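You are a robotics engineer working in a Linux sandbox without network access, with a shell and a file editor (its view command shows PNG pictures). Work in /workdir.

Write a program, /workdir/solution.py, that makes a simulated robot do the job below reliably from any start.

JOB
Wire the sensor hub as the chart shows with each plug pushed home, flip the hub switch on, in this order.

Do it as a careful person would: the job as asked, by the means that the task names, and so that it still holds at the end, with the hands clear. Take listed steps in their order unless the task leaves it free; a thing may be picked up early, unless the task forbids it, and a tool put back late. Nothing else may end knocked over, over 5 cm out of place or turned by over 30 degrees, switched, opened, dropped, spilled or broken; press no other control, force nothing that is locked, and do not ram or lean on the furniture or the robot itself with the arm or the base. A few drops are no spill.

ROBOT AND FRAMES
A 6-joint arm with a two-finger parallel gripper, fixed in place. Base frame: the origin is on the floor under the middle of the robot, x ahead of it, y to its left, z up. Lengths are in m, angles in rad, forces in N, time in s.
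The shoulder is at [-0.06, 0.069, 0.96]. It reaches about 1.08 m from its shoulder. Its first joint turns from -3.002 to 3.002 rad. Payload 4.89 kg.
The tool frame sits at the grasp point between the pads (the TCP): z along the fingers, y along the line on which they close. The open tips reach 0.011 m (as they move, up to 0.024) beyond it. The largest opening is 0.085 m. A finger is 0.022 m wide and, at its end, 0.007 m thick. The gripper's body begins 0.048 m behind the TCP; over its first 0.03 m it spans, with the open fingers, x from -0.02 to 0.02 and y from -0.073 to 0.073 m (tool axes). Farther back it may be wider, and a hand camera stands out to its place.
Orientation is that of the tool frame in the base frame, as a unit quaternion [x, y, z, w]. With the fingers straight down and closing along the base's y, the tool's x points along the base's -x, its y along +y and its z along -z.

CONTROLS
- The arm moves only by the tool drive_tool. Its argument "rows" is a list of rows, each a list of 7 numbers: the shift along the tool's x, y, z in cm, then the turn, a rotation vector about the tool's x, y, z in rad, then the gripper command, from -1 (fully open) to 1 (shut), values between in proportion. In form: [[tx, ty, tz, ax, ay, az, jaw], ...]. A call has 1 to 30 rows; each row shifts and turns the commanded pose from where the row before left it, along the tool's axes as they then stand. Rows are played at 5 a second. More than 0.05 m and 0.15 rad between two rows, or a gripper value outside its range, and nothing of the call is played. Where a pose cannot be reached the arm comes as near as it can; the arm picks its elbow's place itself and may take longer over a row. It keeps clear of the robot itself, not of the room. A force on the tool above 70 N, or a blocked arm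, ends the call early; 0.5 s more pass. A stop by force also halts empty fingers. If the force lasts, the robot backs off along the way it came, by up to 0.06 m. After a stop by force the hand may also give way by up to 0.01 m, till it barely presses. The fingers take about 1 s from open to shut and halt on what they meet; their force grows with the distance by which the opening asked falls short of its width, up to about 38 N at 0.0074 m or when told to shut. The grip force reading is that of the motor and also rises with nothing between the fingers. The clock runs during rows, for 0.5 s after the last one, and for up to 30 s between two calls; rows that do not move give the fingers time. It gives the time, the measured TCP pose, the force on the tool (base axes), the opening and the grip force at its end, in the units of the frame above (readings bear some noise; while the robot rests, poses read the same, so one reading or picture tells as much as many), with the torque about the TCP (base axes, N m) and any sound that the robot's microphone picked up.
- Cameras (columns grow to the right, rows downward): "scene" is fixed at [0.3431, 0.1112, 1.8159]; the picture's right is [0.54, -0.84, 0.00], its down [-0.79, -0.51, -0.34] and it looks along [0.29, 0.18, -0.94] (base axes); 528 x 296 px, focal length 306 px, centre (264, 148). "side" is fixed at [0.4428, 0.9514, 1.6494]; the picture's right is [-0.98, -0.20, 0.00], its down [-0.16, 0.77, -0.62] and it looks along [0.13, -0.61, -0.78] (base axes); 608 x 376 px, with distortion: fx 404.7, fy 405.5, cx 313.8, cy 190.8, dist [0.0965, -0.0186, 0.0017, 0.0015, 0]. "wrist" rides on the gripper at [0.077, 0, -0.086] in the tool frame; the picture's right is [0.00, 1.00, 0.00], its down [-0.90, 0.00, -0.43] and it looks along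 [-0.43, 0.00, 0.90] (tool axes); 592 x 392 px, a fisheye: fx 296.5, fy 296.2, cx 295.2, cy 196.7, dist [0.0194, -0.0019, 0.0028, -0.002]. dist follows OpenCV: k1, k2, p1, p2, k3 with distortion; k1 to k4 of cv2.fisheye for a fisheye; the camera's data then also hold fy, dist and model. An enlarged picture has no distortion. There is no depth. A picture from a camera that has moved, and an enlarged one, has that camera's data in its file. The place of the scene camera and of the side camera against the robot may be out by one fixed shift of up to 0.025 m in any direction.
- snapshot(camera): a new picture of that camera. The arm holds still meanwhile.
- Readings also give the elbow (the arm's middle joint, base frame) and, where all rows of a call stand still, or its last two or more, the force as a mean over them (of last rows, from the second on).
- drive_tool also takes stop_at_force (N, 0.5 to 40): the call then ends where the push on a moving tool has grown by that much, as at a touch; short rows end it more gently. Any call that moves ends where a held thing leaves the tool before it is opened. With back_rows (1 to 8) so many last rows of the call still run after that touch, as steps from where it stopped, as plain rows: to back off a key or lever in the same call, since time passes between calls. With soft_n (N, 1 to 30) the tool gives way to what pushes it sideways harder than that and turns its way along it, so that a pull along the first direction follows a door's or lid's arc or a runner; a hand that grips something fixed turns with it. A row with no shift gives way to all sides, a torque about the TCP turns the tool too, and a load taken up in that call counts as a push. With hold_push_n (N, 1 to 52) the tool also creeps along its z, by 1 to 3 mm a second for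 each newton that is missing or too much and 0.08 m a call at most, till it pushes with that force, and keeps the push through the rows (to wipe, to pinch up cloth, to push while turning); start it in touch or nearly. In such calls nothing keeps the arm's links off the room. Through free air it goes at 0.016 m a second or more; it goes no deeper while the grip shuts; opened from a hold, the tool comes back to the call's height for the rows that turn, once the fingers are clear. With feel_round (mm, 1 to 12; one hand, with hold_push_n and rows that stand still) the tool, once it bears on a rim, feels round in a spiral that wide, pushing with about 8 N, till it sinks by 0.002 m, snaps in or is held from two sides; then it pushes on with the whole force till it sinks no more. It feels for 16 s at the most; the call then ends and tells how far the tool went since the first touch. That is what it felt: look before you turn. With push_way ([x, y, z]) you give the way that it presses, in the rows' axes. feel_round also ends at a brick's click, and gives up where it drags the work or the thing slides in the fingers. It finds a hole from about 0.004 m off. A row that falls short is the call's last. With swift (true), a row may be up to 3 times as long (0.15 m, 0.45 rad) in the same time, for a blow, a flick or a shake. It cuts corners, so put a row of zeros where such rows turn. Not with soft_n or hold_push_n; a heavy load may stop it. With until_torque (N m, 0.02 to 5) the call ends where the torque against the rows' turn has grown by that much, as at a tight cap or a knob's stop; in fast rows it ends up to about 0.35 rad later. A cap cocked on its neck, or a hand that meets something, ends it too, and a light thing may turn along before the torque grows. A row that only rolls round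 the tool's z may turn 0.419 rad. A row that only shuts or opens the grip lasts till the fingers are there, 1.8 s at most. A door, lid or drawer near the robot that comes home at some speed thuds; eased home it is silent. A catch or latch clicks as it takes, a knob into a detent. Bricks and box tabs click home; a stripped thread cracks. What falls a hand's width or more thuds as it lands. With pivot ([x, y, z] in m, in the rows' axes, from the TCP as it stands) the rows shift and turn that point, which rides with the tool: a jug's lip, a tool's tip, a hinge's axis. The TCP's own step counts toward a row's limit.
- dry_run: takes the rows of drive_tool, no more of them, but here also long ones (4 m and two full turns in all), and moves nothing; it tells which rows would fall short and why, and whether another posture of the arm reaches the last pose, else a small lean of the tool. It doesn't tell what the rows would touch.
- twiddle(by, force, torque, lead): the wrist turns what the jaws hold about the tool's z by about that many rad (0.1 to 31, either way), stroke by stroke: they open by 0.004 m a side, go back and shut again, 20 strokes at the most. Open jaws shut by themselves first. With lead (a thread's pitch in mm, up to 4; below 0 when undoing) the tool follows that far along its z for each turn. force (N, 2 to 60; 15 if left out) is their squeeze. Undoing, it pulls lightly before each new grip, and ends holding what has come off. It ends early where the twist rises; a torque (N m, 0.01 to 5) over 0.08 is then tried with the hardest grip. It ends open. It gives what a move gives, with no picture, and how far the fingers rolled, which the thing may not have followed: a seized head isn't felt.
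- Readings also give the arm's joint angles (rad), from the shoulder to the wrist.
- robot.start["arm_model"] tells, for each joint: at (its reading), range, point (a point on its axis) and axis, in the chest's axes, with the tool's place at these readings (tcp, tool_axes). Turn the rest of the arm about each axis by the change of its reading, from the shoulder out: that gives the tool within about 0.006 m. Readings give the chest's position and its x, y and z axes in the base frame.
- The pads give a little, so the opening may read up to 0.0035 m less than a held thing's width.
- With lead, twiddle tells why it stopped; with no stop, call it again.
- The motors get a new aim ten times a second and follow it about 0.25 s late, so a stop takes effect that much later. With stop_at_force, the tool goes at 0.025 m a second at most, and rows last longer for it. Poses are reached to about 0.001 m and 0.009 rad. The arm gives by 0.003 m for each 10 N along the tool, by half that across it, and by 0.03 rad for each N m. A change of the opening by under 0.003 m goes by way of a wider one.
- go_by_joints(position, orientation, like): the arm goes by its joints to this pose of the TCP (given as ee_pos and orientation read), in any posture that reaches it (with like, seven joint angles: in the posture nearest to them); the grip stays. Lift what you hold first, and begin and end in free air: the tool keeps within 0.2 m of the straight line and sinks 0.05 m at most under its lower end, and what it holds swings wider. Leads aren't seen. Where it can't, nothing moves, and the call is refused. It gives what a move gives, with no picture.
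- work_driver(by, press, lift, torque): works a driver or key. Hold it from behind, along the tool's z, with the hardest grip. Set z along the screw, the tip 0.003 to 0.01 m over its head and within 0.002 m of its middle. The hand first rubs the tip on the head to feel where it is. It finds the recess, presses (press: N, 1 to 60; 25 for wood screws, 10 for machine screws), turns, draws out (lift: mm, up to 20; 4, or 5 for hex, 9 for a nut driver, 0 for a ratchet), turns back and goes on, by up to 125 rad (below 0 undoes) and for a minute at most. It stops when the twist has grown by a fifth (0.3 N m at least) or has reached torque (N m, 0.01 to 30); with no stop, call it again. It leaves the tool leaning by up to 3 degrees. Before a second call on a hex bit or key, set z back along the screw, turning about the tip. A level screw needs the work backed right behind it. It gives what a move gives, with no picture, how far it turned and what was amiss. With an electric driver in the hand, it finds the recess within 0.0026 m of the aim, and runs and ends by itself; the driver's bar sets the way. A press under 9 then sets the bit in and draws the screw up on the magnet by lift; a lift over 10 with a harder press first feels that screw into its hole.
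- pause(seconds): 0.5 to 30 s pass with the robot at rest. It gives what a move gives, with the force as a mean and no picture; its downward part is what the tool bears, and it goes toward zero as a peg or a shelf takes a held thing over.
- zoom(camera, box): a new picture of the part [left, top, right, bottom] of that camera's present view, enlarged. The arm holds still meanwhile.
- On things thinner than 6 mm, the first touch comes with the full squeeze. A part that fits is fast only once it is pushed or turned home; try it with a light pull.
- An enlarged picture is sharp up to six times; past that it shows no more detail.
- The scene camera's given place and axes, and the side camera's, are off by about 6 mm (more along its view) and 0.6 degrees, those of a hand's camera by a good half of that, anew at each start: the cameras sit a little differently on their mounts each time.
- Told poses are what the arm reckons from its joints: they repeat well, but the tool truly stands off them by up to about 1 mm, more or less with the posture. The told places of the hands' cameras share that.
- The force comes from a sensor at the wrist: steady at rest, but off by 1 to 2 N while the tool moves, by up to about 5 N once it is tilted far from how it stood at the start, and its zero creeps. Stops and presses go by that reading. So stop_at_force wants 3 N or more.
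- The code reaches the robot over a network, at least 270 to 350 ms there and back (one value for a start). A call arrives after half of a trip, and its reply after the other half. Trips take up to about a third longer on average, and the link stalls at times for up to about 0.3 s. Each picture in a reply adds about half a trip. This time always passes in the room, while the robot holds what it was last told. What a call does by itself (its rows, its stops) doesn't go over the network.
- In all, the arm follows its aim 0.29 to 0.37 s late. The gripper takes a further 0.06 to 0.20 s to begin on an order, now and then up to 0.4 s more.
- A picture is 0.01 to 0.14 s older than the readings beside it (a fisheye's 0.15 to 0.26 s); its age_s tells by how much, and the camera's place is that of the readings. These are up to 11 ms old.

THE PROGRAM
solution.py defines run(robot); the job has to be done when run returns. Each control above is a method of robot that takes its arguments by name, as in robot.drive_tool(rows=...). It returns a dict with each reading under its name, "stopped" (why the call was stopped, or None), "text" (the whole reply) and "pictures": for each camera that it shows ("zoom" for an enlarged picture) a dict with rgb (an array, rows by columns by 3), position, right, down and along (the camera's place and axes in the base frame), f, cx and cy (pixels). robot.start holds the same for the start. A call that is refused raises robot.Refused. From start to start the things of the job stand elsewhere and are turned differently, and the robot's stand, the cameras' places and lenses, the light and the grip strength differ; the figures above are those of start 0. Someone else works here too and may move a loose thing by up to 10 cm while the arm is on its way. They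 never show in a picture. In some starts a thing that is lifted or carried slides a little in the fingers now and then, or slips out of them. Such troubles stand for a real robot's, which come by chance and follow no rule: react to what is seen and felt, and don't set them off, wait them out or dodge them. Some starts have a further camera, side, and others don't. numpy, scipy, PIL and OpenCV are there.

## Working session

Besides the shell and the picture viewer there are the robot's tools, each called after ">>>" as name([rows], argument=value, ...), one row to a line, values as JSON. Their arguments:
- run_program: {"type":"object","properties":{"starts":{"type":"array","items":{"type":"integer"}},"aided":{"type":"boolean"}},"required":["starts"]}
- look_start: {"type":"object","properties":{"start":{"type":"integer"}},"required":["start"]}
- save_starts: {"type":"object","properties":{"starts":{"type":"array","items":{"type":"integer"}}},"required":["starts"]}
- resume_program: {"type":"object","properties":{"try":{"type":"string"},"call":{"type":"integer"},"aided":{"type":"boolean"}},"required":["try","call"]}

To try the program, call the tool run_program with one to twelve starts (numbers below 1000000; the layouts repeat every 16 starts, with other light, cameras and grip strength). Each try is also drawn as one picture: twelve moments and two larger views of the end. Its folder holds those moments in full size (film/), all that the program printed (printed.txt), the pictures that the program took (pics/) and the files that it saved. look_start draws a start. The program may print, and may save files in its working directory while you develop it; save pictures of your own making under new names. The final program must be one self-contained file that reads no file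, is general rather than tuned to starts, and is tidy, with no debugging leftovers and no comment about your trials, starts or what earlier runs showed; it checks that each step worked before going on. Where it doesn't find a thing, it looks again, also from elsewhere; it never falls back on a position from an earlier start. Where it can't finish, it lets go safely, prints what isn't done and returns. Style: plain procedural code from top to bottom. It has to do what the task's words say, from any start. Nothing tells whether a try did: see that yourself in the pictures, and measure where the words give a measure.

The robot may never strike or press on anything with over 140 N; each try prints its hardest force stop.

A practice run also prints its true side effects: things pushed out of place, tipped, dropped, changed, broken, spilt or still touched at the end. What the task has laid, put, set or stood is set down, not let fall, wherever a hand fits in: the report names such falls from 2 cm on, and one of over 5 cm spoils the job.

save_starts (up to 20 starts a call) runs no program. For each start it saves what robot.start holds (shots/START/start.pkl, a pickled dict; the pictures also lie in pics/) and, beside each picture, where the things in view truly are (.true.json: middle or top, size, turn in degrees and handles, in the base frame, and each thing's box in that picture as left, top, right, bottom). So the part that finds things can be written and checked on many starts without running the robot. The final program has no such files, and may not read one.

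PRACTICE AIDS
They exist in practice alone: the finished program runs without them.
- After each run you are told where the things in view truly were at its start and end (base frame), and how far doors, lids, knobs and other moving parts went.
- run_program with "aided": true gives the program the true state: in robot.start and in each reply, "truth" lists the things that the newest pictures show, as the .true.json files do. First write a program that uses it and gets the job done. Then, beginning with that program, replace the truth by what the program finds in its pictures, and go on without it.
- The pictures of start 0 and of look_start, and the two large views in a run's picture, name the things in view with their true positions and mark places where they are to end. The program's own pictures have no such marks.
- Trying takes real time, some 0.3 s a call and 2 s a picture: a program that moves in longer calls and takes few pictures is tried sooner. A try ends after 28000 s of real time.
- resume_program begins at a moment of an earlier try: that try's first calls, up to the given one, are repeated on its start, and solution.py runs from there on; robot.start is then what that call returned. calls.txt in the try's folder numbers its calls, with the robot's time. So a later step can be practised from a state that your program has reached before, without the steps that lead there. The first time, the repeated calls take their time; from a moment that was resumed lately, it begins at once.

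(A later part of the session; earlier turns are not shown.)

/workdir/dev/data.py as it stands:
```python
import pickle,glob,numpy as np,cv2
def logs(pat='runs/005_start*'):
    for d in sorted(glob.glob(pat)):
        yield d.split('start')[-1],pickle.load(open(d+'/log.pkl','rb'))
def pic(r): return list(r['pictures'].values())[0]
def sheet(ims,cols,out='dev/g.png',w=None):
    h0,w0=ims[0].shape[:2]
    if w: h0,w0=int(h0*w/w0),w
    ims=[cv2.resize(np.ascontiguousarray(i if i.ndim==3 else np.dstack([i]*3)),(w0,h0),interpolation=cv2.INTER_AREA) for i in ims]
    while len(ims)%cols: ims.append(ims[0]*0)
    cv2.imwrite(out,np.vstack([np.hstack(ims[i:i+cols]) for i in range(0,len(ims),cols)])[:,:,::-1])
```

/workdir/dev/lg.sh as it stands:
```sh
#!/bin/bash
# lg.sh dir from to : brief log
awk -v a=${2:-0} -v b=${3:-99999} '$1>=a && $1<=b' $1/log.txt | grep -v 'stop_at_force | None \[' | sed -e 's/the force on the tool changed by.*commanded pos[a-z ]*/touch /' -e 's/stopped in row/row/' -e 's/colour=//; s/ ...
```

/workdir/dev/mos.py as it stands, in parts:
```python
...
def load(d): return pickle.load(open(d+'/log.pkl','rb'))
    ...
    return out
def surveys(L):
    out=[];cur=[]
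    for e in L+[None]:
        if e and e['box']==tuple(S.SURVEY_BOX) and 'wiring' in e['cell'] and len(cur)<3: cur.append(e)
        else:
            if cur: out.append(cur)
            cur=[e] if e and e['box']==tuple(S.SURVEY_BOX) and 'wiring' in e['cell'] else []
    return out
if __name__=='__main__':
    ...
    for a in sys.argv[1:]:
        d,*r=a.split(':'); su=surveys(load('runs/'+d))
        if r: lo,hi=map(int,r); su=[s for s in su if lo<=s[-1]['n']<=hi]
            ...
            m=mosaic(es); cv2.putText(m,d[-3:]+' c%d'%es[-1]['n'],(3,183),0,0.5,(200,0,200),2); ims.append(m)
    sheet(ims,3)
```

>>> run_program(starts=[70,71,72,73,74,75,76,77,78,79,80,81], aided=true)

```text
start 70: the program ran to its end; ended at 1103 s after 504 calls; force stops 0; side effects: none; picture: runs/011_start70/film.png
truly, at the start (base frame, m): green lead middle [0.738, 0.132, 0.744]; green plug middle [0.742, 0.272, 0.748], turned -108.0 degrees; green plug middle [0.78, 0.26, 0.747], turned 70.0 degrees; yellow lead middle [0.681, -0.031, 0.743]; yellow plug middle [0.637, 0.1, 0.747], turned 93.0 degrees; yellow plug middle [0.676, 0.107, 0.747], turned 102.0 degrees; blue lead middle [0.638, 0.652, 0.743]; blue plug middle [0.671, 0.519, 0.747], turned 113.0 degrees; blue plug middle [0.708, 0.534, 0.747], turned 120.0 degrees; red lead middle [0.764, 0.531, 0.743]; red plug middle [0.724, 0.399, 0.747], turned 88.0 degrees; red plug middle [0.763, 0.393, 0.747], turned 80.0 degrees; white lead middle [0.691, 0.284, 0.743]; white plug middle [0.624, 0.404, 0.747], turned 110.0 degrees; white plug middle [0.661, 0.419, 0.747], turned 115.0 degrees; hub switch middle [0.89, 0.235, 0.823], turned to 0.0 degrees (shut 0.0, open 90.0)
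truly, at the end (base frame, m): green lead middle [0.714, 0.397, 0.759]; green plug middle [0.823, 0.549, 0.78], turned -13.0 degrees; green plug middle [0.825, 0.26, 0.78], turned -124.0 degrees; yellow lead middle [0.637, 0.433, 0.698]; yellow plug middle [0.825, 0.47, 0.78], turned 175.0 degrees; yellow plug middle [0.589, 0.421, 0.497], turned 118.0 degrees; blue lead middle [0.703, 0.223, 0.759]; blue plug middle [0.825, 0.13, 0.78], turned 179.0 degrees; blue plug middle [0.825, 0.34, 0.78], turned -92.0 degrees; red lead middle [0.712, 0.173, 0.76]; red plug middle [0.825, 0.051, 0.78], turned -148.0 degrees; red plug middle [0.825, 0.221, 0.78], turned -122.0 degrees; white lead middle [0.756, 0.128, 0.777]; white plug middle [0.825, 0.299, 0.78], turned -103.0 degrees; white plug middle [0.825, -0.029, 0.78], turned 160.0 degrees; hub switch middle [0.89, 0.235, 0.823], turned to 0.0 degrees (shut 0.0, open 90.0)
truly, parts that move: hub switch turns from 0 (shut) to 90 (open) degrees: 0 at the start, 0 to 0 on the way, 0 at the end
Not done, as not all leads are plugged in. Leads not plugged in: yellow. The hub is not on.
plugged 9 setbacks ['red', 'blue', 'white', 'white', 'yellow', 'yellow', 'yellow', 'yellow', 'yellow'] t 1102.5

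start 71: the program ran to its end; ended at 2111 s after 879 calls; force stops 1, the hardest at 108 N; side effects: none; picture: runs/011_start71/film.png
truly, at the start (base frame, m): green lead middle [0.718, 0.003, 0.743]; green plug middle [0.675, 0.134, 0.747], turned 99.0 degrees; green plug middle [0.715, 0.141, 0.747], turned 101.0 degrees; yellow lead middle [0.657, -0.211, 0.743]; yellow plug middle [0.605, -0.083, 0.747], turned 96.0 degrees; yellow plug middle [0.644, -0.074, 0.747], turned 105.0 degrees; blue lead middle [0.677, 0.552, 0.743]; blue plug middle [0.602, 0.436, 0.747], turned 66.0 degrees; blue plug middle [0.639, 0.419, 0.747], turned 78.0 degrees; red lead middle [0.691, 0.375, 0.743]; red plug middle [0.7, 0.235, 0.747], turned 114.0 degrees; red plug middle [0.737, 0.251, 0.747], turned 118.0 degrees; white lead middle [0.565, 0.139, 0.743]; white plug middle [0.607, 0.27, 0.747], turned 44.0 degrees; white plug middle [0.643, 0.252, 0.747], turned 52.0 degrees; hub switch middle [0.84, 0.135, 0.823], turned to 0.0 degrees (shut 0.0, open 90.0)
truly, at the end (base frame, m): green lead middle [0.666, 0.307, 0.76]; green plug middle [0.775, 0.16, 0.779], turned -171.0 degrees; green plug middle [0.775, 0.45, 0.78], turned -129.0 degrees; yellow lead middle [0.71, 0.262, 0.781]; yellow plug middle [0.711, 0.37, 0.757], turned 100.0 degrees; yellow plug middle [0.772, 0.281, 0.78], turned 72.0 degrees; blue lead middle [0.692, 0.541, 0.751]; blue plug middle [0.764, 0.705, 0.747], turned -8.0 degrees; blue plug middle [0.669, 0.586, 0.747], turned 110.0 degrees; red lead middle [0.702, 0.093, 0.769]; red plug middle [0.774, -0.05, 0.78], turned -173.0 degrees; red plug middle [0.774, 0.121, 0.779], turned 159.0 degrees; white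 lead middle [0.701, 0.036, 0.768]; white plug middle [0.775, -0.13, 0.78], turned 93.0 degrees; white plug middle [0.775, 0.2, 0.779], turned 21.0 degrees; hub switch middle [0.84, 0.135, 0.823], turned to 0.0 degrees (shut 0.0, open 90.0)
truly, parts that move: hub switch turns from 0 (shut) to 90 (open) degrees: 0 at the start, 0 to 0 on the way, 0 at the end
Not done, as not all leads are plugged in. Leads not plugged in: yellow, blue. The hub is not on.
plugged 7 setbacks ['blue', 'blue', 'white', 'green', 'green', 'green', 'green', 'blue', 'blue', 'white', 'blue', 'blue', 'blue', 'blue', 'yellow', 'yellow', 'yellow', 'yellow', 'yellow', 'yellow', 'yellow', 'yellow', 'yellow', 'yellow'] t 2110.8

start 72: the program ran to its end; ended at 1012 s after 430 calls; force stops 0; side effects: none; picture: runs/011_start72/film.png
truly, at the start (base frame, m): green lead middle [0.745, -0.031, 0.743]; green plug middle [0.742, 0.109, 0.747], turned 78.0 degrees; green plug middle [0.781, 0.099, 0.747], turned 74.0 degrees; yellow lead middle [0.695, -0.147, 0.743]; yellow plug middle [0.666, -0.012, 0.747], turned 87.0 degrees; yellow plug middle [0.706, -0.009, 0.747], turned 95.0 degrees; blue lead middle [0.693, 0.645, 0.743]; blue plug middle [0.646, 0.516, 0.747], turned 79.0 degrees; blue plug middle [0.686, 0.508, 0.747], turned 86.0 degrees; red lead middle [0.738, 0.501, 0.743]; red plug middle [0.737, 0.363, 0.747], turned 104.0 degrees; red plug middle [0.776, 0.368, 0.747], turned 96.0 degrees; white lead middle [0.627, 0.171, 0.743]; white plug middle [0.685, 0.296, 0.747], turned 51.0 degrees; white plug middle [0.718, 0.274, 0.747], turned 53.0 degrees; hub switch middle [0.89, 0.185, 0.823], turned to 0.0 degrees (shut 0.0, open 90.0)
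truly, at the end (base frame, m): green lead middle [0.714, 0.351, 0.76]; green plug middle [0.825, 0.499, 0.78], turned 87.0 degrees; green plug middle [0.825, 0.21, 0.78], turned -92.0 degrees; yellow lead middle [0.691, 0.375, 0.759]; yellow plug middle [0.825, 0.42, 0.78], turned -131.0 degrees; yellow plug middle [0.825, 0.33, 0.78], turned 75.0 degrees; blue lead middle [0.7, 0.192, 0.758]; blue plug middle [0.825, 0.08, 0.779], turned -172.0 degrees; blue plug middle [0.825, 0.29, 0.78], turned -170.0 degrees; red lead middle [0.715, 0.059, 0.774]; red plug middle [0.825, -0.001, 0.78], turned -82.0 degrees; red plug middle [0.825, 0.17, 0.78], turned 178.0 degrees; white lead middle [0.729, 0.088, 0.765]; white plug middle [0.825, 0.25, 0.78], turned 154.0 degrees; white plug middle [0.825, -0.08, 0.781], turned -160.0 degrees; hub switch middle [0.89, 0.184, 0.823], turned to 90.0 degrees (shut 0.0, open 90.0)
truly, parts that move: hub switch turns from 0 (shut) to 90 (open) degrees: 0 at the start, 0 to 90 on the way, 90 at the end
The hub is wired as the chart shows and switched on.
plugged 10 setbacks ['yellow', 'yellow', 'white', 'white', 'yellow'] t 1012.3

start 73: the program ran to its end; ended at 1422 s after 664 calls; force stops 0; side effects: none; picture: runs/011_start73/film.png
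truly, at the start (base frame, m): green lead middle [0.676, 0.112, 0.744]; green plug middle [0.676, 0.25, 0.748], turned -94.0 degrees; green plug middle [0.711, 0.245, 0.747], turned 46.0 degrees; yellow lead middle [0.563, -0.076, 0.743]; yellow plug middle [0.588, 0.06, 0.747], turned 60.0 degrees; yellow plug middle [0.626, 0.047, 0.747], turned 62.0 degrees; blue lead middle [0.68, 0.639, 0.743]; blue plug middle [0.667, 0.502, 0.747], turned 93.0 degrees; blue plug middle [0.706, 0.504, 0.747], turned 102.0 degrees; red lead middle [0.688, 0.505, 0.744]; red plug middle [0.683, 0.369, 0.747], turned 100.0 degrees; red plug middle [0.723, 0.372, 0.747], turned 94.0 degrees; white lead middle [0.642, 0.204, 0.743]; white plug middle [0.579, 0.323, 0.747], turned 41.0 degrees; white plug middle [0.615, 0.341, 0.747], turned 120.0 degrees; hub switch middle [0.84, 0.235, 0.823], turned to 0.0 degrees (shut 0.0, open 90.0)
truly, at the end (base frame, m): green lead middle [0.648, 0.436, 0.757]; green plug middle [0.775, 0.55, 0.78], turned 137.0 degrees; green plug middle [0.765, 0.355, 0.749], turned -153.0 degrees; yellow lead middle [0.647, 0.397, 0.756]; yellow plug middle [0.775, 0.47, 0.78], turned 132.0 degrees; yellow plug middle [0.775, 0.379, 0.78], turned -103.0 degrees; blue lead middle [0.654, 0.245, 0.757]; blue plug middle [0.775, 0.131, 0.78], turned -70.0 degrees; blue plug middle [0.775, 0.34, 0.779], turned 112.0 degrees; red lead middle [0.668, 0.188, 0.77]; red plug middle [0.773, 0.051, 0.78], turned 89.0 degrees; red plug middle [0.772, 0.22, 0.78], turned 94.0 degrees; white lead middle [0.708, 0.129, 0.783]; white plug middle [0.775, -0.03, 0.78], turned 85.0 degrees; white plug middle [0.775, 0.299, 0.78], turned 22.0 degrees; hub switch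 middle [0.84, 0.235, 0.823], turned to 0.0 degrees (shut 0.0, open 90.0)
truly, parts that move: hub switch turns from 0 (shut) to 90 (open) degrees: 0 at the start, 0 to 0 on the way, 0 at the end
Not done, as not all leads are plugged in. Leads not plugged in: green. The hub is not on.
plugged 9 setbacks ['white', 'green', 'green', 'white', 'green', 'white', 'green', 'white', 'green', 'green', 'green', 'green', 'green', 'green', 'green', 'green', 'green', 'green', 'green', 'green', 'green', 'green', 'green', 'green', 'green', 'green'] t 1421.6

start 74: the program ran to its end; ended at 1307 s after 575 calls; force stops 0; side effects: none; picture: runs/011_start74/film.png
truly, at the start (base frame, m): green lead middle [0.705, 0.018, 0.743]; green plug middle [0.648, 0.133, 0.747], turned 136.0 degrees; green plug middle [0.681, 0.156, 0.747], turned 117.0 degrees; yellow lead middle [0.568, -0.184, 0.743]; yellow plug middle [0.536, -0.05, 0.747], turned 88.0 degrees; yellow plug middle [0.576, -0.046, 0.747], turned 97.0 degrees; blue lead middle [0.562, 0.552, 0.743]; blue plug middle [0.554, 0.414, 0.747], turned -37.0 degrees; blue plug middle [0.594, 0.418, 0.748], turned -85.0 degrees; red lead middle [0.618, 0.373, 0.743]; red plug middle [0.659, 0.241, 0.747], turned 131.0 degrees; red plug middle [0.695, 0.258, 0.747], turned 115.0 degrees; white lead middle [0.542, 0.091, 0.743]; white plug middle [0.55, 0.229, 0.747], turned 77.0 degrees; white plug middle [0.589, 0.221, 0.747], turned 80.0 degrees; hub switch middle [0.79, 0.135, 0.823], turned to 0.0 degrees (shut 0.0, open 90.0)
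truly, at the end (base frame, m): green lead middle [0.616, 0.297, 0.758]; green plug middle [0.725, 0.45, 0.78], turned 84.0 degrees; green plug middle [0.724, 0.16, 0.779], turned -9.0 degrees; yellow lead middle [0.662, 0.23, 0.78]; yellow plug middle [0.725, 0.369, 0.78], turned -86.0 degrees; yellow plug middle [0.724, 0.278, 0.78], turned -94.0 degrees; blue lead middle [0.573, 0.175, 0.747]; blue plug middle [0.443, 0.241, 0.613], turned 97.0 degrees; blue plug middle [0.725, 0.031, 0.78], turned -93.0 degrees; red lead middle [0.636, 0.047, 0.778]; red plug middle [0.725, -0.05, 0.78], turned 175.0 degrees; red plug middle [0.723, 0.12, 0.779], turned -104.0 degrees; white lead middle [0.544, -0.058, 0.721]; white plug middle [0.463, -0.043, 0.538], turned -85.0 degrees; white plug middle [0.725, -0.129, 0.78], turned -93.0 degrees; hub switch middle [0.79, 0.135, 0.823], turned to 0.0 degrees (shut 0.0, open 90.0)
truly, parts that move: hub switch turns from 0 (shut) to 90 (open) degrees: 0 at the start, 0 to 0 on the way, 0 at the end
Not done, as not all leads are plugged in. Leads not plugged in: blue, white. The hub is not on.
plugged 8 setbacks ['yellow', 'white', 'yellow', 'white', 'yellow', 'yellow', 'yellow', 'white', 'blue', 'white'] t 1306.5

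start 75: the program ran to its end; ended at 876 s after 364 calls; force stops 0; side effects: none; picture: runs/011_start75/film.png
truly, at the start (base frame, m): green lead middle [0.754, 0.114, 0.743]; green plug middle [0.718, 0.244, 0.747], turned 105.0 degrees; green plug middle [0.757, 0.254, 0.747], turned 101.0 degrees; yellow lead middle [0.589, -0.067, 0.743]; yellow plug middle [0.61, 0.069, 0.748], turned 75.0 degrees; yellow plug middle [0.648, 0.057, 0.747], turned 75.0 degrees; blue lead middle [0.612, 0.584, 0.743]; blue plug middle [0.612, 0.446, 0.747], turned 99.0 degrees; blue plug middle [0.651, 0.452, 0.747], turned 106.0 degrees; red lead middle [0.722, 0.474, 0.743]; red plug middle [0.702, 0.337, 0.747], turned 97.0 degrees; red plug middle [0.742, 0.337, 0.747], turned 88.0 degrees; white lead middle [0.608, 0.164, 0.743]; white plug middle [0.572, 0.283, 0.747], turned 119.0 degrees; white plug middle [0.612, 0.282, 0.747], turned 44.0 degrees; hub switch middle [0.84, 0.185, 0.823], turned to 0.0 degrees (shut 0.0, open 90.0)
truly, at the end (base frame, m): green lead middle [0.675, 0.364, 0.761]; green plug middle [0.775, 0.5, 0.78], turned 84.0 degrees; green plug middle [0.775, 0.21, 0.78], turned -12.0 degrees; yellow lead middle [0.706, 0.309, 0.769]; yellow plug middle [0.774, 0.42, 0.78], turned -79.0 degrees; yellow plug middle [0.775, 0.329, 0.78], turned 92.0 degrees; blue lead middle [0.714, 0.231, 0.781]; blue plug middle [0.775, 0.081, 0.78], turned -68.0 degrees; blue plug middle [0.775, 0.29, 0.78], turned 169.0 degrees; red lead middle [0.719, 0.162, 0.768]; red plug middle [0.774, 0.001, 0.78], turned -168.0 degrees; red plug middle [0.775, 0.17, 0.78], turned -163.0 degrees; white lead middle [0.725, 0.107, 0.775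]; white plug middle [0.775, 0.25, 0.78], turned -89.0 degrees; white plug middle [0.775, -0.079, 0.78], turned 88.0 degrees; hub switch middle [0.84, 0.185, 0.823], turned to 90.0 degrees (shut 0.0, open 90.0)
truly, parts that move: hub switch turns from 0 (shut) to 90 (open) degrees: 0 at the start, 0 to 90 on the way, 90 at the end
The hub is wired as the chart shows and switched on.
plugged 10 setbacks ['green'] t 875.9

start 76: the program ran to its end; ended at 1268 s after 563 calls; force stops 0; side effects: none; picture: runs/011_start76/film.png
truly, at the start (base frame, m): green lead middle [0.779, 0.064, 0.743]; green plug middle [0.773, 0.201, 0.747], turned 83.0 degrees; green plug middle [0.813, 0.197, 0.747], turned 86.0 degrees; yellow lead middle [0.699, -0.04, 0.743]; yellow plug middle [0.67, 0.095, 0.747], turned 87.0 degrees; yellow plug middle [0.71, 0.098, 0.747], turned 95.0 degrees; blue lead middle [0.681, 0.666, 0.743]; blue plug middle [0.636, 0.536, 0.747], turned 80.0 degrees; blue plug middle [0.675, 0.529, 0.747], turned 87.0 degrees; red lead middle [0.767, 0.432, 0.743]; red plug middle [0.741, 0.297, 0.747], turned 94.0 degrees; red plug middle [0.781, 0.295, 0.747], turned 86.0 degrees; white lead middle [0.683, 0.298, 0.743]; white plug middle [0.619, 0.42, 0.747], turned 108.0 degrees; white plug middle [0.657, 0.433, 0.747], turned 111.0 degrees; hub switch middle [0.89, 0.235, 0.823], turned to 0.0 degrees (shut 0.0, open 90.0)
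truly, at the end (base frame, m): green lead middle [0.715, 0.399, 0.757]; green plug middle [0.825, 0.549, 0.78], turned -86.0 degrees; green plug middle [0.825, 0.26, 0.78], turned -102.0 degrees; yellow lead middle [0.691, 0.429, 0.761]; yellow plug middle [0.825, 0.47, 0.78], turned -176.0 degrees; yellow plug middle [0.825, 0.38, 0.78], turned -169.0 degrees; blue lead middle [0.772, 0.251, 0.77]; blue plug middle [0.825, 0.13, 0.78], turned 66.0 degrees; blue plug middle [0.825, 0.34, 0.78], turned 90.0 degrees; red lead middle [0.698, 0.164, 0.756]; red plug middle [0.825, 0.05, 0.78], turned 32.0 degrees; red plug middle [0.814, 0.26, 0.752], turned -30.0 degrees; white lead middle [0.725, 0.136, 0.761]; white plug middle [0.825, 0.3, 0.78], turned -171.0 degrees; white plug middle [0.825, -0.03, 0.78], turned -90.0 degrees; hub switch middle [0.89, 0.235, 0.823], turned to 0.0 degrees (shut 0.0, open 90.0)
truly, parts that move: hub switch turns from 0 (shut) to 90 (open) degrees: 0 at the start, 0 to 0 on the way, 0 at the end
Not done, as not all leads are plugged in. Leads not plugged in: red. The hub is not on.
plugged 9 setbacks ['yellow', 'red', 'yellow', 'white', 'yellow', 'red', 'red', 'yellow', 'yellow', 'red', 'yellow', 'red', 'yellow', 'red', 'red', 'red', 'red', 'red'] t 1268.2

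start 77: the program ran to its end; ended at 1326 s after 575 calls; force stops 0; side effects: none; picture: runs/011_start77/film.png
truly, at the start (base frame, m): green lead middle [0.644, 0.077, 0.743]; green plug middle [0.661, 0.214, 0.747], turned 73.0 degrees; green plug middle [0.7, 0.202, 0.747], turned 71.0 degrees; yellow lead middle [0.627, -0.117, 0.743]; yellow plug middle [0.552, -0.001, 0.747], turned 107.0 degrees; yellow plug middle [0.586, 0.015, 0.747], turned 120.0 degrees; blue lead middle [0.612, 0.581, 0.743]; blue plug middle [0.577, 0.448, 0.747], turned 84.0 degrees; blue plug middle [0.617, 0.444, 0.747], turned 91.0 degrees; red lead middle [0.686, 0.435, 0.743]; red plug middle [0.65, 0.302, 0.747], turned 90.0 degrees; red plug middle [0.69, 0.297, 0.747], turned 82.0 degrees; white lead middle [0.5, 0.253, 0.742]; white plug middle [0.556, 0.379, 0.747], turned -10.0 degrees; white plug middle [0.59, 0.357, 0.747], turned 1.0 degrees; hub switch middle [0.79, 0.185, 0.823], turned to 0.0 degrees (shut 0.0, open 90.0)
truly, at the end (base frame, m): green lead middle [0.614, 0.346, 0.759]; green plug middle [0.723, 0.499, 0.78], turned -56.0 degrees; green plug middle [0.725, 0.21, 0.78], turned 105.0 degrees; yellow lead middle [0.63, 0.231, 0.763]; yellow plug middle [0.725, 0.42, 0.78], turned 160.0 degrees; yellow plug middle [0.715, 0.1, 0.747], turned -143.0 degrees; blue lead middle [0.601, 0.189, 0.759]; blue plug middle [0.725, 0.08, 0.78], turned 106.0 degrees; blue plug middle [0.725, 0.29, 0.78], turned -62.0 degrees; red lead middle [0.609, 0.11, 0.757]; red plug middle [0.725, 0.0, 0.78], turned 51.0 degrees; red plug middle [0.725, 0.17, 0.78], turned -25.0 degrees; white lead middle [0.654, 0.089, 0.784]; white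 plug middle [0.725, 0.25, 0.78], turned 143.0 degrees; white plug middle [0.725, -0.08, 0.78], turned 90.0 degrees; hub switch middle [0.79, 0.185, 0.823], turned to 0.0 degrees (shut 0.0, open 90.0)
truly, parts that move: hub switch turns from 0 (shut) to 90 (open) degrees: 0 at the start, 0 to 0 on the way, 0 at the end
Not done, as not all leads are plugged in. Leads not plugged in: yellow. The hub is not on.
plugged 9 setbacks ['red', 'red', 'red', 'red', 'red', 'red', 'red', 'red', 'red', 'red', 'red', 'yellow', 'blue', 'yellow', 'red', 'blue', 'yellow', 'yellow', 'yellow', 'yellow', 'yellow', 'yellow', 'yellow', 'yellow', 'yellow', 'yellow', 'yellow'] t 1325.4

start 78: the program ran to its end; ended at 1095 s after 505 calls; force stops 0; side effects: none; picture: runs/011_start78/film.png
truly, at the start (base frame, m): green lead middle [0.641, 0.005, 0.743]; green plug middle [0.618, 0.141, 0.747], turned 91.0 degrees; green plug middle [0.658, 0.142, 0.747], turned 93.0 degrees; yellow lead middle [0.443, -0.155, 0.742]; yellow plug middle [0.489, -0.025, 0.747], turned -30.0 degrees; yellow plug middle [0.524, -0.043, 0.747], turned -3.0 degrees; blue lead middle [0.449, 0.563, 0.743]; blue plug middle [0.492, 0.432, 0.747], turned -176.0 degrees; blue plug middle [0.528, 0.45, 0.747], turned 167.0 degrees; red lead middle [0.66, 0.424, 0.743]; red plug middle [0.612, 0.299, 0.747], turned 73.0 degrees; red plug middle [0.649, 0.285, 0.747], turned 69.0 degrees; white lead middle [0.494, 0.171, 0.743]; white plug middle [0.479, 0.307, 0.747], turned 87.0 degrees; white plug middle [0.519, 0.306, 0.747], turned 90.0 degrees; hub switch middle [0.74, 0.135, 0.823], turned to 0.0 degrees (shut 0.0, open 90.0)
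truly, at the end (base frame, m): green lead middle [0.564, 0.296, 0.757]; green plug middle [0.673, 0.449, 0.779], turned -33.0 degrees; green plug middle [0.675, 0.16, 0.78], turned -15.0 degrees; yellow lead middle [0.541, 0.328, 0.761]; yellow plug middle [0.675, 0.37, 0.78], turned 146.0 degrees; yellow plug middle [0.674, 0.28, 0.781], turned -163.0 degrees; blue lead middle [0.585, 0.173, 0.779]; blue plug middle [0.675, 0.03, 0.78], turned 91.0 degrees; blue plug middle [0.674, 0.24, 0.78], turned 21.0 degrees; red lead middle [0.55, 0.06, 0.758]; red plug middle [0.675, -0.05, 0.78], turned 98.0 degrees; red plug middle [0.66, 0.203, 0.752], turned 20.0 degrees; white lead middle [0.624, 0.07, 0.796]; white plug middle [0.674, 0.2, 0.779], turned -11.0 degrees; white plug middle [0.673, -0.129, 0.78], turned 89.0 degrees; hub switch middle [0.74, 0.135, 0.823], turned to 0.0 degrees (shut 0.0, open 90.0)
truly, parts that move: hub switch turns from 0 (shut) to 90 (open) degrees: 0 at the start, 0 to 0 on the way, 0 at the end
Not done, as not all leads are plugged in. Leads not plugged in: red. The hub is not on.
plugged 9 setbacks ['red', 'red', 'yellow', 'red', 'red', 'red', 'blue', 'red', 'red', 'red', 'red', 'red', 'red', 'red', 'red', 'red', 'red', 'red', 'red', 'red'] t 1095.2

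start 79: the program ran to its end; ended at 1331 s after 568 calls; force stops 0; side effects: none; picture: runs/011_start79/film.png
truly, at the start (base frame, m): green lead middle [0.742, 0.013, 0.743]; green plug middle [0.752, 0.152, 0.747], turned 66.0 degrees; green plug middle [0.785, 0.13, 0.747], turned 41.0 degrees; yellow lead middle [0.699, -0.082, 0.743]; yellow plug middle [0.635, 0.04, 0.747], turned 102.0 degrees; yellow plug middle [0.672, 0.053, 0.747], turned 111.0 degrees; blue lead middle [0.652, 0.57, 0.743]; blue plug middle [0.671, 0.434, 0.747], turned 107.0 degrees; blue plug middle [0.709, 0.445, 0.747], turned 114.0 degrees; red lead middle [0.741, 0.481, 0.743]; red plug middle [0.73, 0.341, 0.747], turned 101.0 degrees; red plug middle [0.769, 0.351, 0.747], turned 105.0 degrees; white lead middle [0.686, 0.185, 0.743]; white plug middle [0.647, 0.317, 0.747], turned 97.0 degrees; white plug middle [0.687, 0.322, 0.747], turned 100.0 degrees; hub switch middle [0.89, 0.185, 0.823], turned to 0.0 degrees (shut 0.0, open 90.0)
truly, at the end (base frame, m): green lead middle [0.733, 0.34, 0.769]; green plug middle [0.823, 0.499, 0.78], turned -99.0 degrees; green plug middle [0.825, 0.21, 0.78], turned -91.0 degrees; yellow lead middle [0.702, 0.333, 0.757]; yellow plug middle [0.825, 0.42, 0.779], turned -1.0 degrees; yellow plug middle [0.824, 0.329, 0.779], turned 8.0 degrees; blue lead middle [0.7, 0.185, 0.761]; blue plug middle [0.825, 0.08, 0.78], turned -96.0 degrees; blue plug middle [0.825, 0.29, 0.781], turned -7.0 degrees; red lead middle [0.698, 0.101, 0.758]; red plug middle [0.825, 0.0, 0.78], turned -144.0 degrees; red plug middle [0.824, 0.169, 0.78], turned -60.0 degrees; white lead middle [0.724, 0.086, 0.763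]; white plug middle [0.825, 0.25, 0.78], turned -33.0 degrees; white plug middle [0.825, -0.08, 0.78], turned -32.0 degrees; hub switch middle [0.89, 0.184, 0.823], turned to 90.0 degrees (shut 0.0, open 90.0)
truly, parts that move: hub switch turns from 0 (shut) to 90 (open) degrees: 0 at the start, 0 to 90 on the way, 90 at the end
The hub is wired as the chart shows and switched on.
plugged 10 setbacks ['green', 'red', 'white', 'yellow', 'blue', 'blue', 'blue', 'blue', 'blue', 'blue', 'blue', 'blue'] t 1330.7

start 80: the program ran to its end; ended at 984 s after 444 calls; force stops 0; side effects: none; picture: runs/011_start80/film.png
truly, at the start (base frame, m): green lead middle [0.673, 0.043, 0.743]; green plug middle [0.712, 0.175, 0.747], turned 64.0 degrees; green plug middle [0.748, 0.159, 0.747], turned 67.0 degrees; yellow lead middle [0.568, 0.032, 0.743]; yellow plug middle [0.582, 0.17, 0.747], turned 68.0 degrees; yellow plug middle [0.62, 0.16, 0.747], turned 77.0 degrees; blue lead middle [0.686, 0.695, 0.743]; blue plug middle [0.614, 0.578, 0.747], turned 67.0 degrees; blue plug middle [0.651, 0.562, 0.747], turned 74.0 degrees; red lead middle [0.736, 0.61, 0.743]; red plug middle [0.707, 0.475, 0.747], turned 93.0 degrees; red plug middle [0.747, 0.472, 0.747], turned 85.0 degrees; white lead middle [0.627, 0.32, 0.743]; white plug middle [0.589, 0.452, 0.747], turned 97.0 degrees; white plug middle [0.628, 0.457, 0.747], turned 99.0 degrees; hub switch middle [0.84, 0.285, 0.823], turned to 0.0 degrees (shut 0.0, open 90.0)
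truly, at the end (base frame, m): green lead middle [0.664, 0.454, 0.76]; green plug middle [0.775, 0.599, 0.78], turned -82.0 degrees; green plug middle [0.775, 0.31, 0.78], turned -143.0 degrees; yellow lead middle [0.641, 0.476, 0.76]; yellow plug middle [0.775, 0.52, 0.781], turned -171.0 degrees; yellow plug middle [0.775, 0.43, 0.78], turned 150.0 degrees; blue lead middle [0.65, 0.293, 0.761]; blue plug middle [0.775, 0.18, 0.78], turned -24.0 degrees; blue plug middle [0.775, 0.39, 0.78], turned -13.0 degrees; red lead middle [0.646, 0.189, 0.759]; red plug middle [0.775, 0.1, 0.78], turned -156.0 degrees; red plug middle [0.775, 0.27, 0.78], turned 3.0 degrees; white lead middle [0.588, 0.324, 0.698]; white plug middle [0.775, 0.35, 0.78], turned 70.0 degrees; white plug middle [0.542, 0.309, 0.497], turned 108.0 degrees; hub switch middle [0.84, 0.285, 0.823], turned to 0.0 degrees (shut 0.0, open 90.0)
truly, parts that move: hub switch turns from 0 (shut) to 90 (open) degrees: 0 at the start, 0 to 0 on the way, 0 at the end
Not done, as not all leads are plugged in. Leads not plugged in: white. The hub is not on.
plugged 9 setbacks [] t 984.1

start 81: the program ran to its end; ended at 1590 s after 669 calls; force stops 0; side effects: none; picture: runs/011_start81/film.png
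truly, at the start (base frame, m): green lead middle [0.751, -0.009, 0.743]; green plug middle [0.751, 0.129, 0.747], turned 83.0 degrees; green plug middle [0.79, 0.122, 0.747], turned 102.0 degrees; yellow lead middle [0.724, -0.063, 0.745]; yellow plug middle [0.66, 0.06, 0.747], turned 114.0 degrees; yellow plug middle [0.698, 0.071, 0.748], turned -73.0 degrees; blue lead middle [0.622, 0.618, 0.743]; blue plug middle [0.627, 0.48, 0.747], turned 101.0 degrees; blue plug middle [0.666, 0.488, 0.747], turned 108.0 degrees; red lead middle [0.793, 0.471, 0.743]; red plug middle [0.746, 0.341, 0.747], turned 85.0 degrees; red plug middle [0.785, 0.333, 0.747], turned 77.0 degrees; white lead middle [0.72, 0.276, 0.743]; white plug middle [0.627, 0.378, 0.747], turned 123.0 degrees; white plug middle [0.661, 0.4, 0.747], turned 125.0 degrees; hub switch middle [0.89, 0.185, 0.823], turned to 0.0 degrees (shut 0.0, open 90.0)
truly, at the end (base frame, m): green lead middle [0.714, 0.354, 0.759]; green plug middle [0.825, 0.5, 0.78], turned 17.0 degrees; green plug middle [0.825, 0.21, 0.78], turned -50.0 degrees; yellow lead middle [0.816, 0.328, 0.801]; yellow plug middle [0.825, 0.42, 0.779], turned 38.0 degrees; yellow plug middle [0.825, 0.33, 0.78], turned 90.0 degrees; blue lead middle [0.768, 0.223, 0.779]; blue plug middle [0.825, 0.08, 0.78], turned -146.0 degrees; blue plug middle [0.825, 0.29, 0.779], turned 89.0 degrees; red lead middle [0.795, 0.166, 0.788]; red plug middle [0.825, 0.0, 0.78], turned 92.0 degrees; red plug middle [0.823, 0.171, 0.78], turned 91.0 degrees; white lead middle [0.78, 0.079, 0.77]; white plug middle [0.825, 0.25, 0.78], turned -111.0 degrees; white plug middle [0.825, -0.08, 0.78], turned 21.0 degrees; hub switch middle [0.89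, 0.184, 0.823], turned to 90.0 degrees (shut 0.0, open 90.0)
truly, parts that move: hub switch turns from 0 (shut) to 90 (open) degrees: 0 at the start, 0 to 90 on the way, 90 at the end
The hub is wired as the chart shows and switched on.
plugged 10 setbacks ['red', 'white', 'yellow', 'white', 'yellow', 'yellow', 'yellow', 'yellow', 'yellow', 'yellow', 'yellow', 'white'] t 1590.2
```

```bash
cd /workdir
cat > dev/bl.sh <<'E'
#!/bin/bash
# bl.sh dir from to : very brief log
dev/lg.sh $1 ${2:-0} ${3:-99999} 400 | grep -v -e hole_seen -e 'touch : snap' -e ' fit_outline' -e '   feel ' | sed -e 's/;[01]\.[0-9]*)/)/g; s/ score=[0-9.]*//; s/ err .*//; s/the force on the tool changed[^[]*/touch /; s/stop_at_force | //; s/ready=True/R/; s/ready=False/-/; s/lean=/l/; s/\([0-9]\)\.[0-9]\([] ,}]\)/\1\2/g; s/  */ /g' | awk -v S=${4:-1} 'S==1 || !/survey/' | cut -c1-190
E
chmod +x dev/bl.sh; dev/bl.sh runs/011_start80 0 620
```

```text
 2 c2 find_row
 22 c14 measure_sockets [-266 -186 -106 -16 23 63 103 143 233 313]
 26 c16 read_chart
 42 c22 survey b(-175,291,-112) b(-138,275,-112) g(-77,-113,64) g(-41,-130,64) r(-82,187,-92) r(-42,185,-92) w(-161,170,96) w(-201,166,96) y(-208,-119,76) y(-169,-129,76)
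 48 c24 draw_back blue 0.060
 60 c30 survey b(-175,290,-112) b(-139,274,-112) g(-78,-112,64) g(-42,-129,64) r(-81,187,-92) r(-42,184,-92) w(-201,166,96) w(-161,171,96) y(-208,-119,76) y(-169,-127,76)
 65 c32 draw_back blue 0.060
 76 c38 survey b(-176,290,-112) b(-139,275,-112) g(-77,-111,64) g(-41,-127,64) r(-82,187,-92) r(-42,184,-92) w(-161,171,96) w(-201,165,96) y(-169,-127,76) y(-208,-117,76)
 88 c42 row 9: touch [-130 -20 24] F 0 0 2 w 23.6
 92 c45 take True {yaw=-84 point=[-130 -20 2] cost=4 - way=0} tilt 0 w 4.0
 107 c50 draw_back white -0.150
 120 c56 survey b(-175,291,-112) b(-139,275,-112) g(-78,-113,64) g(-41,-129,64) r(-82,187,-92) r(-42,185,-92) w(-193,29,92) w(-174,23,92) y(-169,-228,92) y(-208,-119,76)
 120 c56 next_plug green [-78 -112] 0.313 0
 128 c60 close_look {green [-77 -111 7] yaw=65 pitch=1}
 138 c64 take True {yaw=65 point=[-78 -114 7] cost=0.106 R l15 way=1} tilt 16 w 14.8
 171 c70 None heard: snap [-22 312 60] F -16 -4 4 w 15.2
 176 c73 plug_in green True
 188 c79 survey b(-176,290,-112) b(-139,274,-112) g(-56,-17,-60) r(-82,187,-92) r(-42,184,-92) w(-192,29,88) w(-174,23,92) y(-169,-228,92) y(-208,-120,76)
 188 c79 next_plug green [-56 -17] 0.023 -110
 194 c83 close_look {green [-56 -16 7] yaw=-58 pitch=0}
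 205 c87 take True {yaw=-58 point=[-58 -13 7] cost=0.112 R l15 way=1} tilt 15 w 14.8
 224 c95 plug_in green True
 236 c101 survey b(-176,290,-112) b(-139,274,-112) r(-82,187,-92) r(-42,184,-92) w(-192,29,88) w(-174,23,92) y(-169,-229,92) y(-208,-117,76)
 252 c107 take True {yaw=12 point=[-239 -357 2] cost=6 - way=0} tilt 0 w 4.0
 264 c112 draw_back yellow -0.080
 277 c118 survey b(-175,291,-112) b(-138,275,-112) r(-82,187,-92) r(-42,185,-92) w(-191,29,88) w(-174,23,92) y(-173,-273,76) y(-235,-260,88)
 292 c124 take True {yaw=84 point=[-159 -170 2] cost=4 - way=0} tilt 0 w 4.0
 311 c129 draw_back white -0.240
 323 c135 survey b(-176,290,-112) b(-138,275,-112) r(-81,187,-92) r(-42,184,-92) w(-209,-216,92) w(-180,-218,96) y(-235,-261,88) y(-173,-273,72)
 323 c135 next_plug red [-81 187] -0.187 0
 330 c139 close_look {red [-82 188 8] yaw=-93 pitch=0.734}
 341 c143 take True {yaw=-93 point=[-82 191 8] cost=0.040 R l15 way=1} tilt 16 w 14.8
 378 c152 plug_in red True
 389 c158 survey b(-176,290,-112) b(-139,274,-112) r(-33,89,32) w(-209,-217,92) w(-179,-219,92) y(-235,-261,88) y(-173,-274,72)
 389 c158 next_plug red [-33 89] -0.017 110
 395 c162 close_look {red [-34 88 10] yaw=29 pitch=-12}
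 405 c166 take True {yaw=29 point=[-37 87 11] cost=0.707 R l25 way=1} tilt 12 w 14.8
 425 c174 plug_in red True
 437 c180 survey b(-175,291,-112) b(-138,275,-112) w(-209,-216,92) w(-180,-217,96) y(-235,-260,88) y(-173,-273,72)
 437 c180 next_plug blue [-175 291] -0.107 0
 443 c184 close_look {blue [-175 291 9] yaw=-113 pitch=2}
 454 c188 take True {yaw=-113 point=[-174 293 9] cost=0.040 R l15 way=1} tilt 18 w 15.2
 492 c197 plug_in blue True
 502 c203 survey b(-205,207,76) w(-209,-216,92) w(-179,-218,92) y(-235,-261,88) y(-172,-274,72)
 502 c203 next_plug blue [-205 207] 0.103 110
 508 c207 close_look {blue [-205 208 7] yaw=77 pitch=-0}
 519 c211 take True {yaw=77 point=[-205 205 7] cost=0.131 R l15 way=1} tilt 15 w 14.8
 543 c219 plug_in blue True
 553 c225 survey w(-209,-216,92) w(-179,-218,92) y(-235,-261,88) y(-172,-274,72)
 553 c225 next_plug white [-209 -215] 0.063 0
 559 c229 close_look {white [-209 -215 11] yaw=92 pitch=9}
 571 c233 take True {yaw=92 point=[-209 -218 11] cost=0.040 R l15 way=1} tilt 24 w 15.2
 605 c242 plug_in white True
 616 c248 survey y(-174,-273,76) y(-236,-260,88)
 616 c248 next_plug yellow [-236 -259] 0.233 0
```

```bash
cd /workdir; python3 dev/mos.py 011_start80:0:260
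```

```text
(no output)
```

View /workdir/dev/g.png

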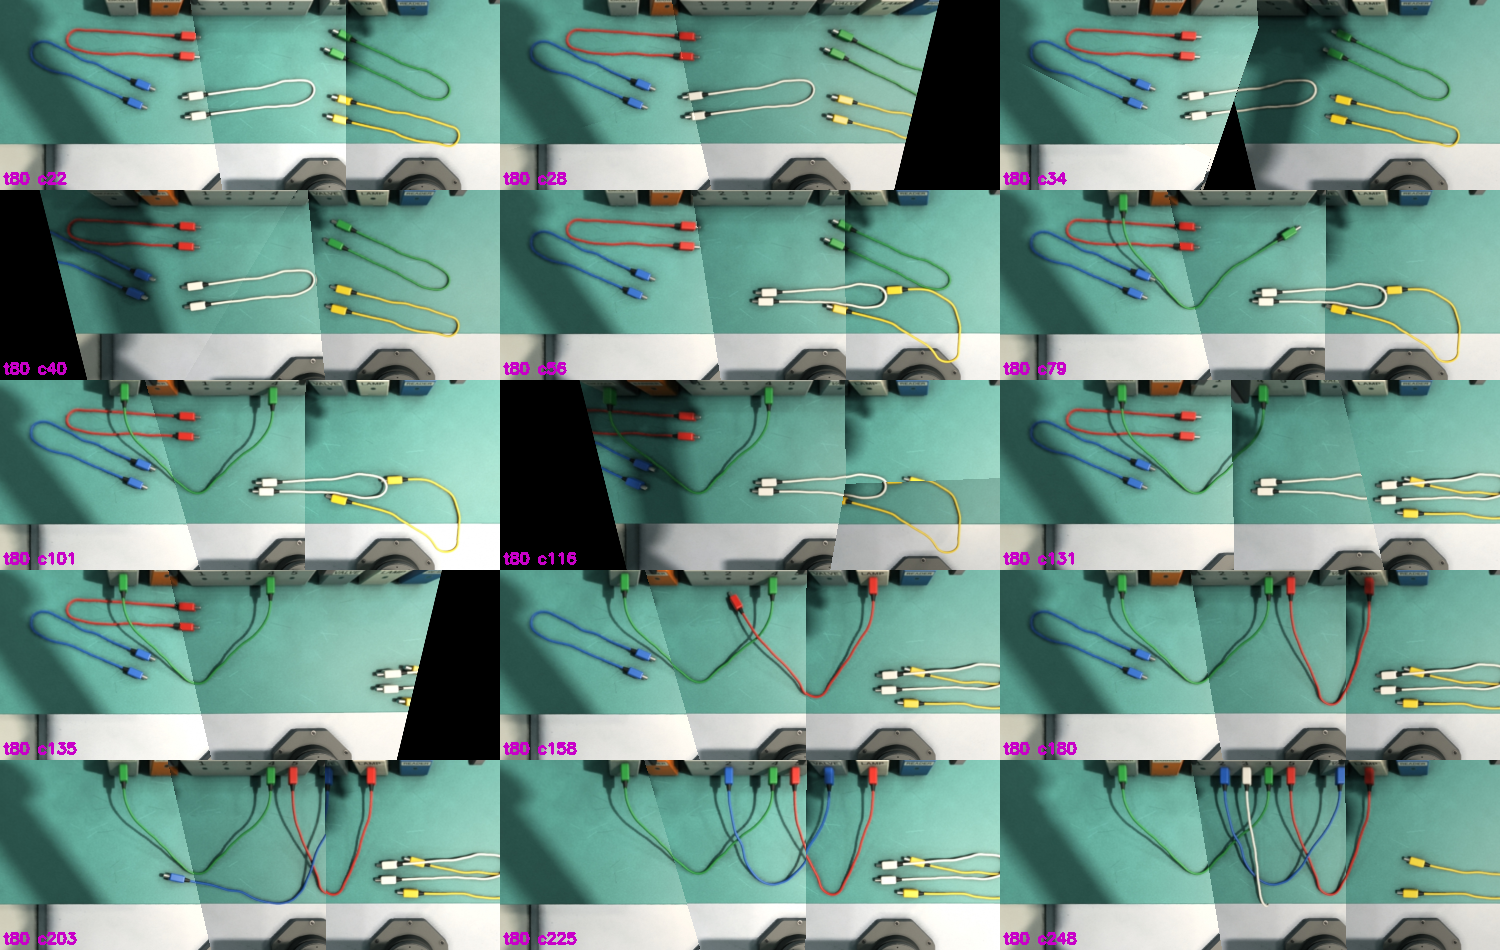

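```bash
cd /workdir; python3 - <<'E'
s=open('dev/mos.py').read()
s=s.replace('''        if e and e['box']==tuple(S.SURVEY_BOX) and 'wiring' in e['cell'] and len(cur)<3: cur.append(e)
        else:
            if cur: out.append(cur)
            cur=[e] if e and e['box']==tuple(S.SURVEY_BOX) and 'wiring' in e['cell'] else []
    return out''','''        if e and e['box']==tuple(S.SURVEY_BOX) and e['n'] in ends.get('all',()): cur.append(e)
        if e and e['n'] in ends['last'] and cur: out.append(cur); cur=[]
    return out''').replace("def surveys(L):\n","def surveys(L,d):\n    last=[int(l.split()[1][1:]) for l in open(d+'/log.txt') if ' survey ' in l or l.rstrip().endswith('survey')]\n    ends={'last':set(last),'all':{n-k for n in last for k in (0,2,4)}}\n")
s=s.replace("su=surveys(load('runs/'+d))","su=surveys(load('runs/'+d),'runs/'+d)").replace("sheet(ims,3)","sheet(ims,3 if len(ims)<19 else 4)")
open('dev/mos.py','w').write(s)
E
dev/bl.sh runs/011_start73 0 1000 0 | grep -v -e close_look.\{ -e 'take True.* R ' ; python3 dev/mos.py 011_start73:0:400
```

```text
 3 c2 find_row
 22 c14 measure_sockets [-258 -178 -98 -8 31 71 111 151 241 321]
 25 c16 read_chart
 41 c22 next_plug red [-106 138] -0.178 0
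 93 c39 plug_in red True
 104 c45 next_plug red [-28 94] -0.008 110
 140 c61 plug_in red True
 164 c73 take True {yaw=-88 point=[-135 460 2] cost=5 - way=0} tilt 4 w 3.6
 173 c78 draw_back blue 0.100
 183 c84 next_plug yellow [-200 -167] 0.242 0
 237 c101 plug_in yellow True
 248 c107 next_plug yellow [-183 -127] 0.152 -110
 287 c120 row 5: touch [-30 152 59] F -3 -2 -0 w 14.8
 297 c124 plug_in yellow True
 322 c136 take True {yaw=-84 point=[-151 -63 2] cost=4 - way=0} tilt 0 w 3.9
 332 c137 row 18: touch [-153 -253 45] F 6 6 1 w 3.6
 340 c142 draw_back white -0.240
 344 c143 | None heard: pop [-84 -271 282] F -0 1 0 w 85.3
 366 c154 take True {yaw=-16 point=[-55 -231 2] cost=4 - way=0} tilt 0 w 3.9
 377 c159 draw_back green -0.010
 404 c177 next_plug red [-18 -332] -0.178 -110
 442 c193 plug_in red True
 453 c199 next_plug white [-132 -35] -0.258 0
 468 c205 row 9: touch [-129 -114 28] F -1 0 3 w 23.9
 472 c208 take True {yaw=-83 point=[-129 -114 2] cost=6 - way=0} tilt 0 w 2.1
 485 c213 lay_out [-114 -202 67]
 510 c225 take True {yaw=88 point=[-131 441 2] cost=6 - way=0} tilt 0 w 3.9
 520 c230 draw_back blue 0.070
 525 c236 next_plug blue [-129 341] -0.098 0
 582 c253 plug_in blue True
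 592 c259 next_plug blue [-85 260] 0.112 110
 625 c272 row 8: touch [-18 112 63] F 3 0 1 w 15.1
 637 c276 plug_in blue True
 648 c282 next_plug green [-114 -51] 0.322 0
 662 c288 row 8: touch [-109 -57 41] F 1 -1 2 w 24.4
 667 c292 take False {yaw=111 point=[-114 -49 7] cost=3 R l15 way=1} tilt 15 w 27.6
 680 c298 next_plug green [-113 -49] 0.322 0
 695 c304 row 9: touch [-114 -42 35] F 2 0 1 w 24.4
 700 c308 take False {yaw=109 point=[-118 -35 7] cost=4 - l15 way=1} tilt 15 w 27.3
 713 c314 next_plug white [-140 -113] 0.072 0
 731 c322 take True {yaw=87 point=[-140 -171 2] cost=4 - way=0} tilt 0 w 3.6
 742 c327 lay_out [-149 -220 67]
 754 c333 next_plug green [-117 -52] 0.322 0
 771 c341 take True {yaw=-77 point=[-103 -106 2] cost=4 - way=0} tilt 0 w 3.6
 777 c343 row 3: touch [-111 -155 39] F 0 -0 0 w 3.6
 782 c347 lay_out [-112 -155 79]
 794 c353 next_plug white [-147 -163] 0.072 0
 821 c362 row 16: the held thing left the tool; the commanded pose is now the measured on heard: thud [-78 -71 158] F 1 -0 -1 w 0.0
 829 c364 row 27: touch [-78 -71 37] F 0 -1 1 w 0.0
 834 c368 plug_in white False
 846 c374 next_plug green [-125 -88] 0.322 0
 861 c380 row 9: touch [-124 -96 37] F -0 -0 1 w 23.9
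 867 c384 take False {yaw=106 point=[-126 -88 7] cost=2 R l15 way=1} tilt 15 w 27.3
 880 c390 next_plug white [-129 -122] 0.072 0
 929 c407 plug_in white True
 940 c413 next_plug white [-76 -68] -0.258 -110
 956 c421 take True {yaw=-53 point=[-90 -54 12] cost=4 - l15 way=1} tilt 18 w 15.1
 963 c423 row 3: touch [-158 -112 47] F -0 -0 0 w 15.1
 968 c427 lay_out [-159 -112 88]
 979 c433 next_plug white [-150 -125] -0.258 -110
```

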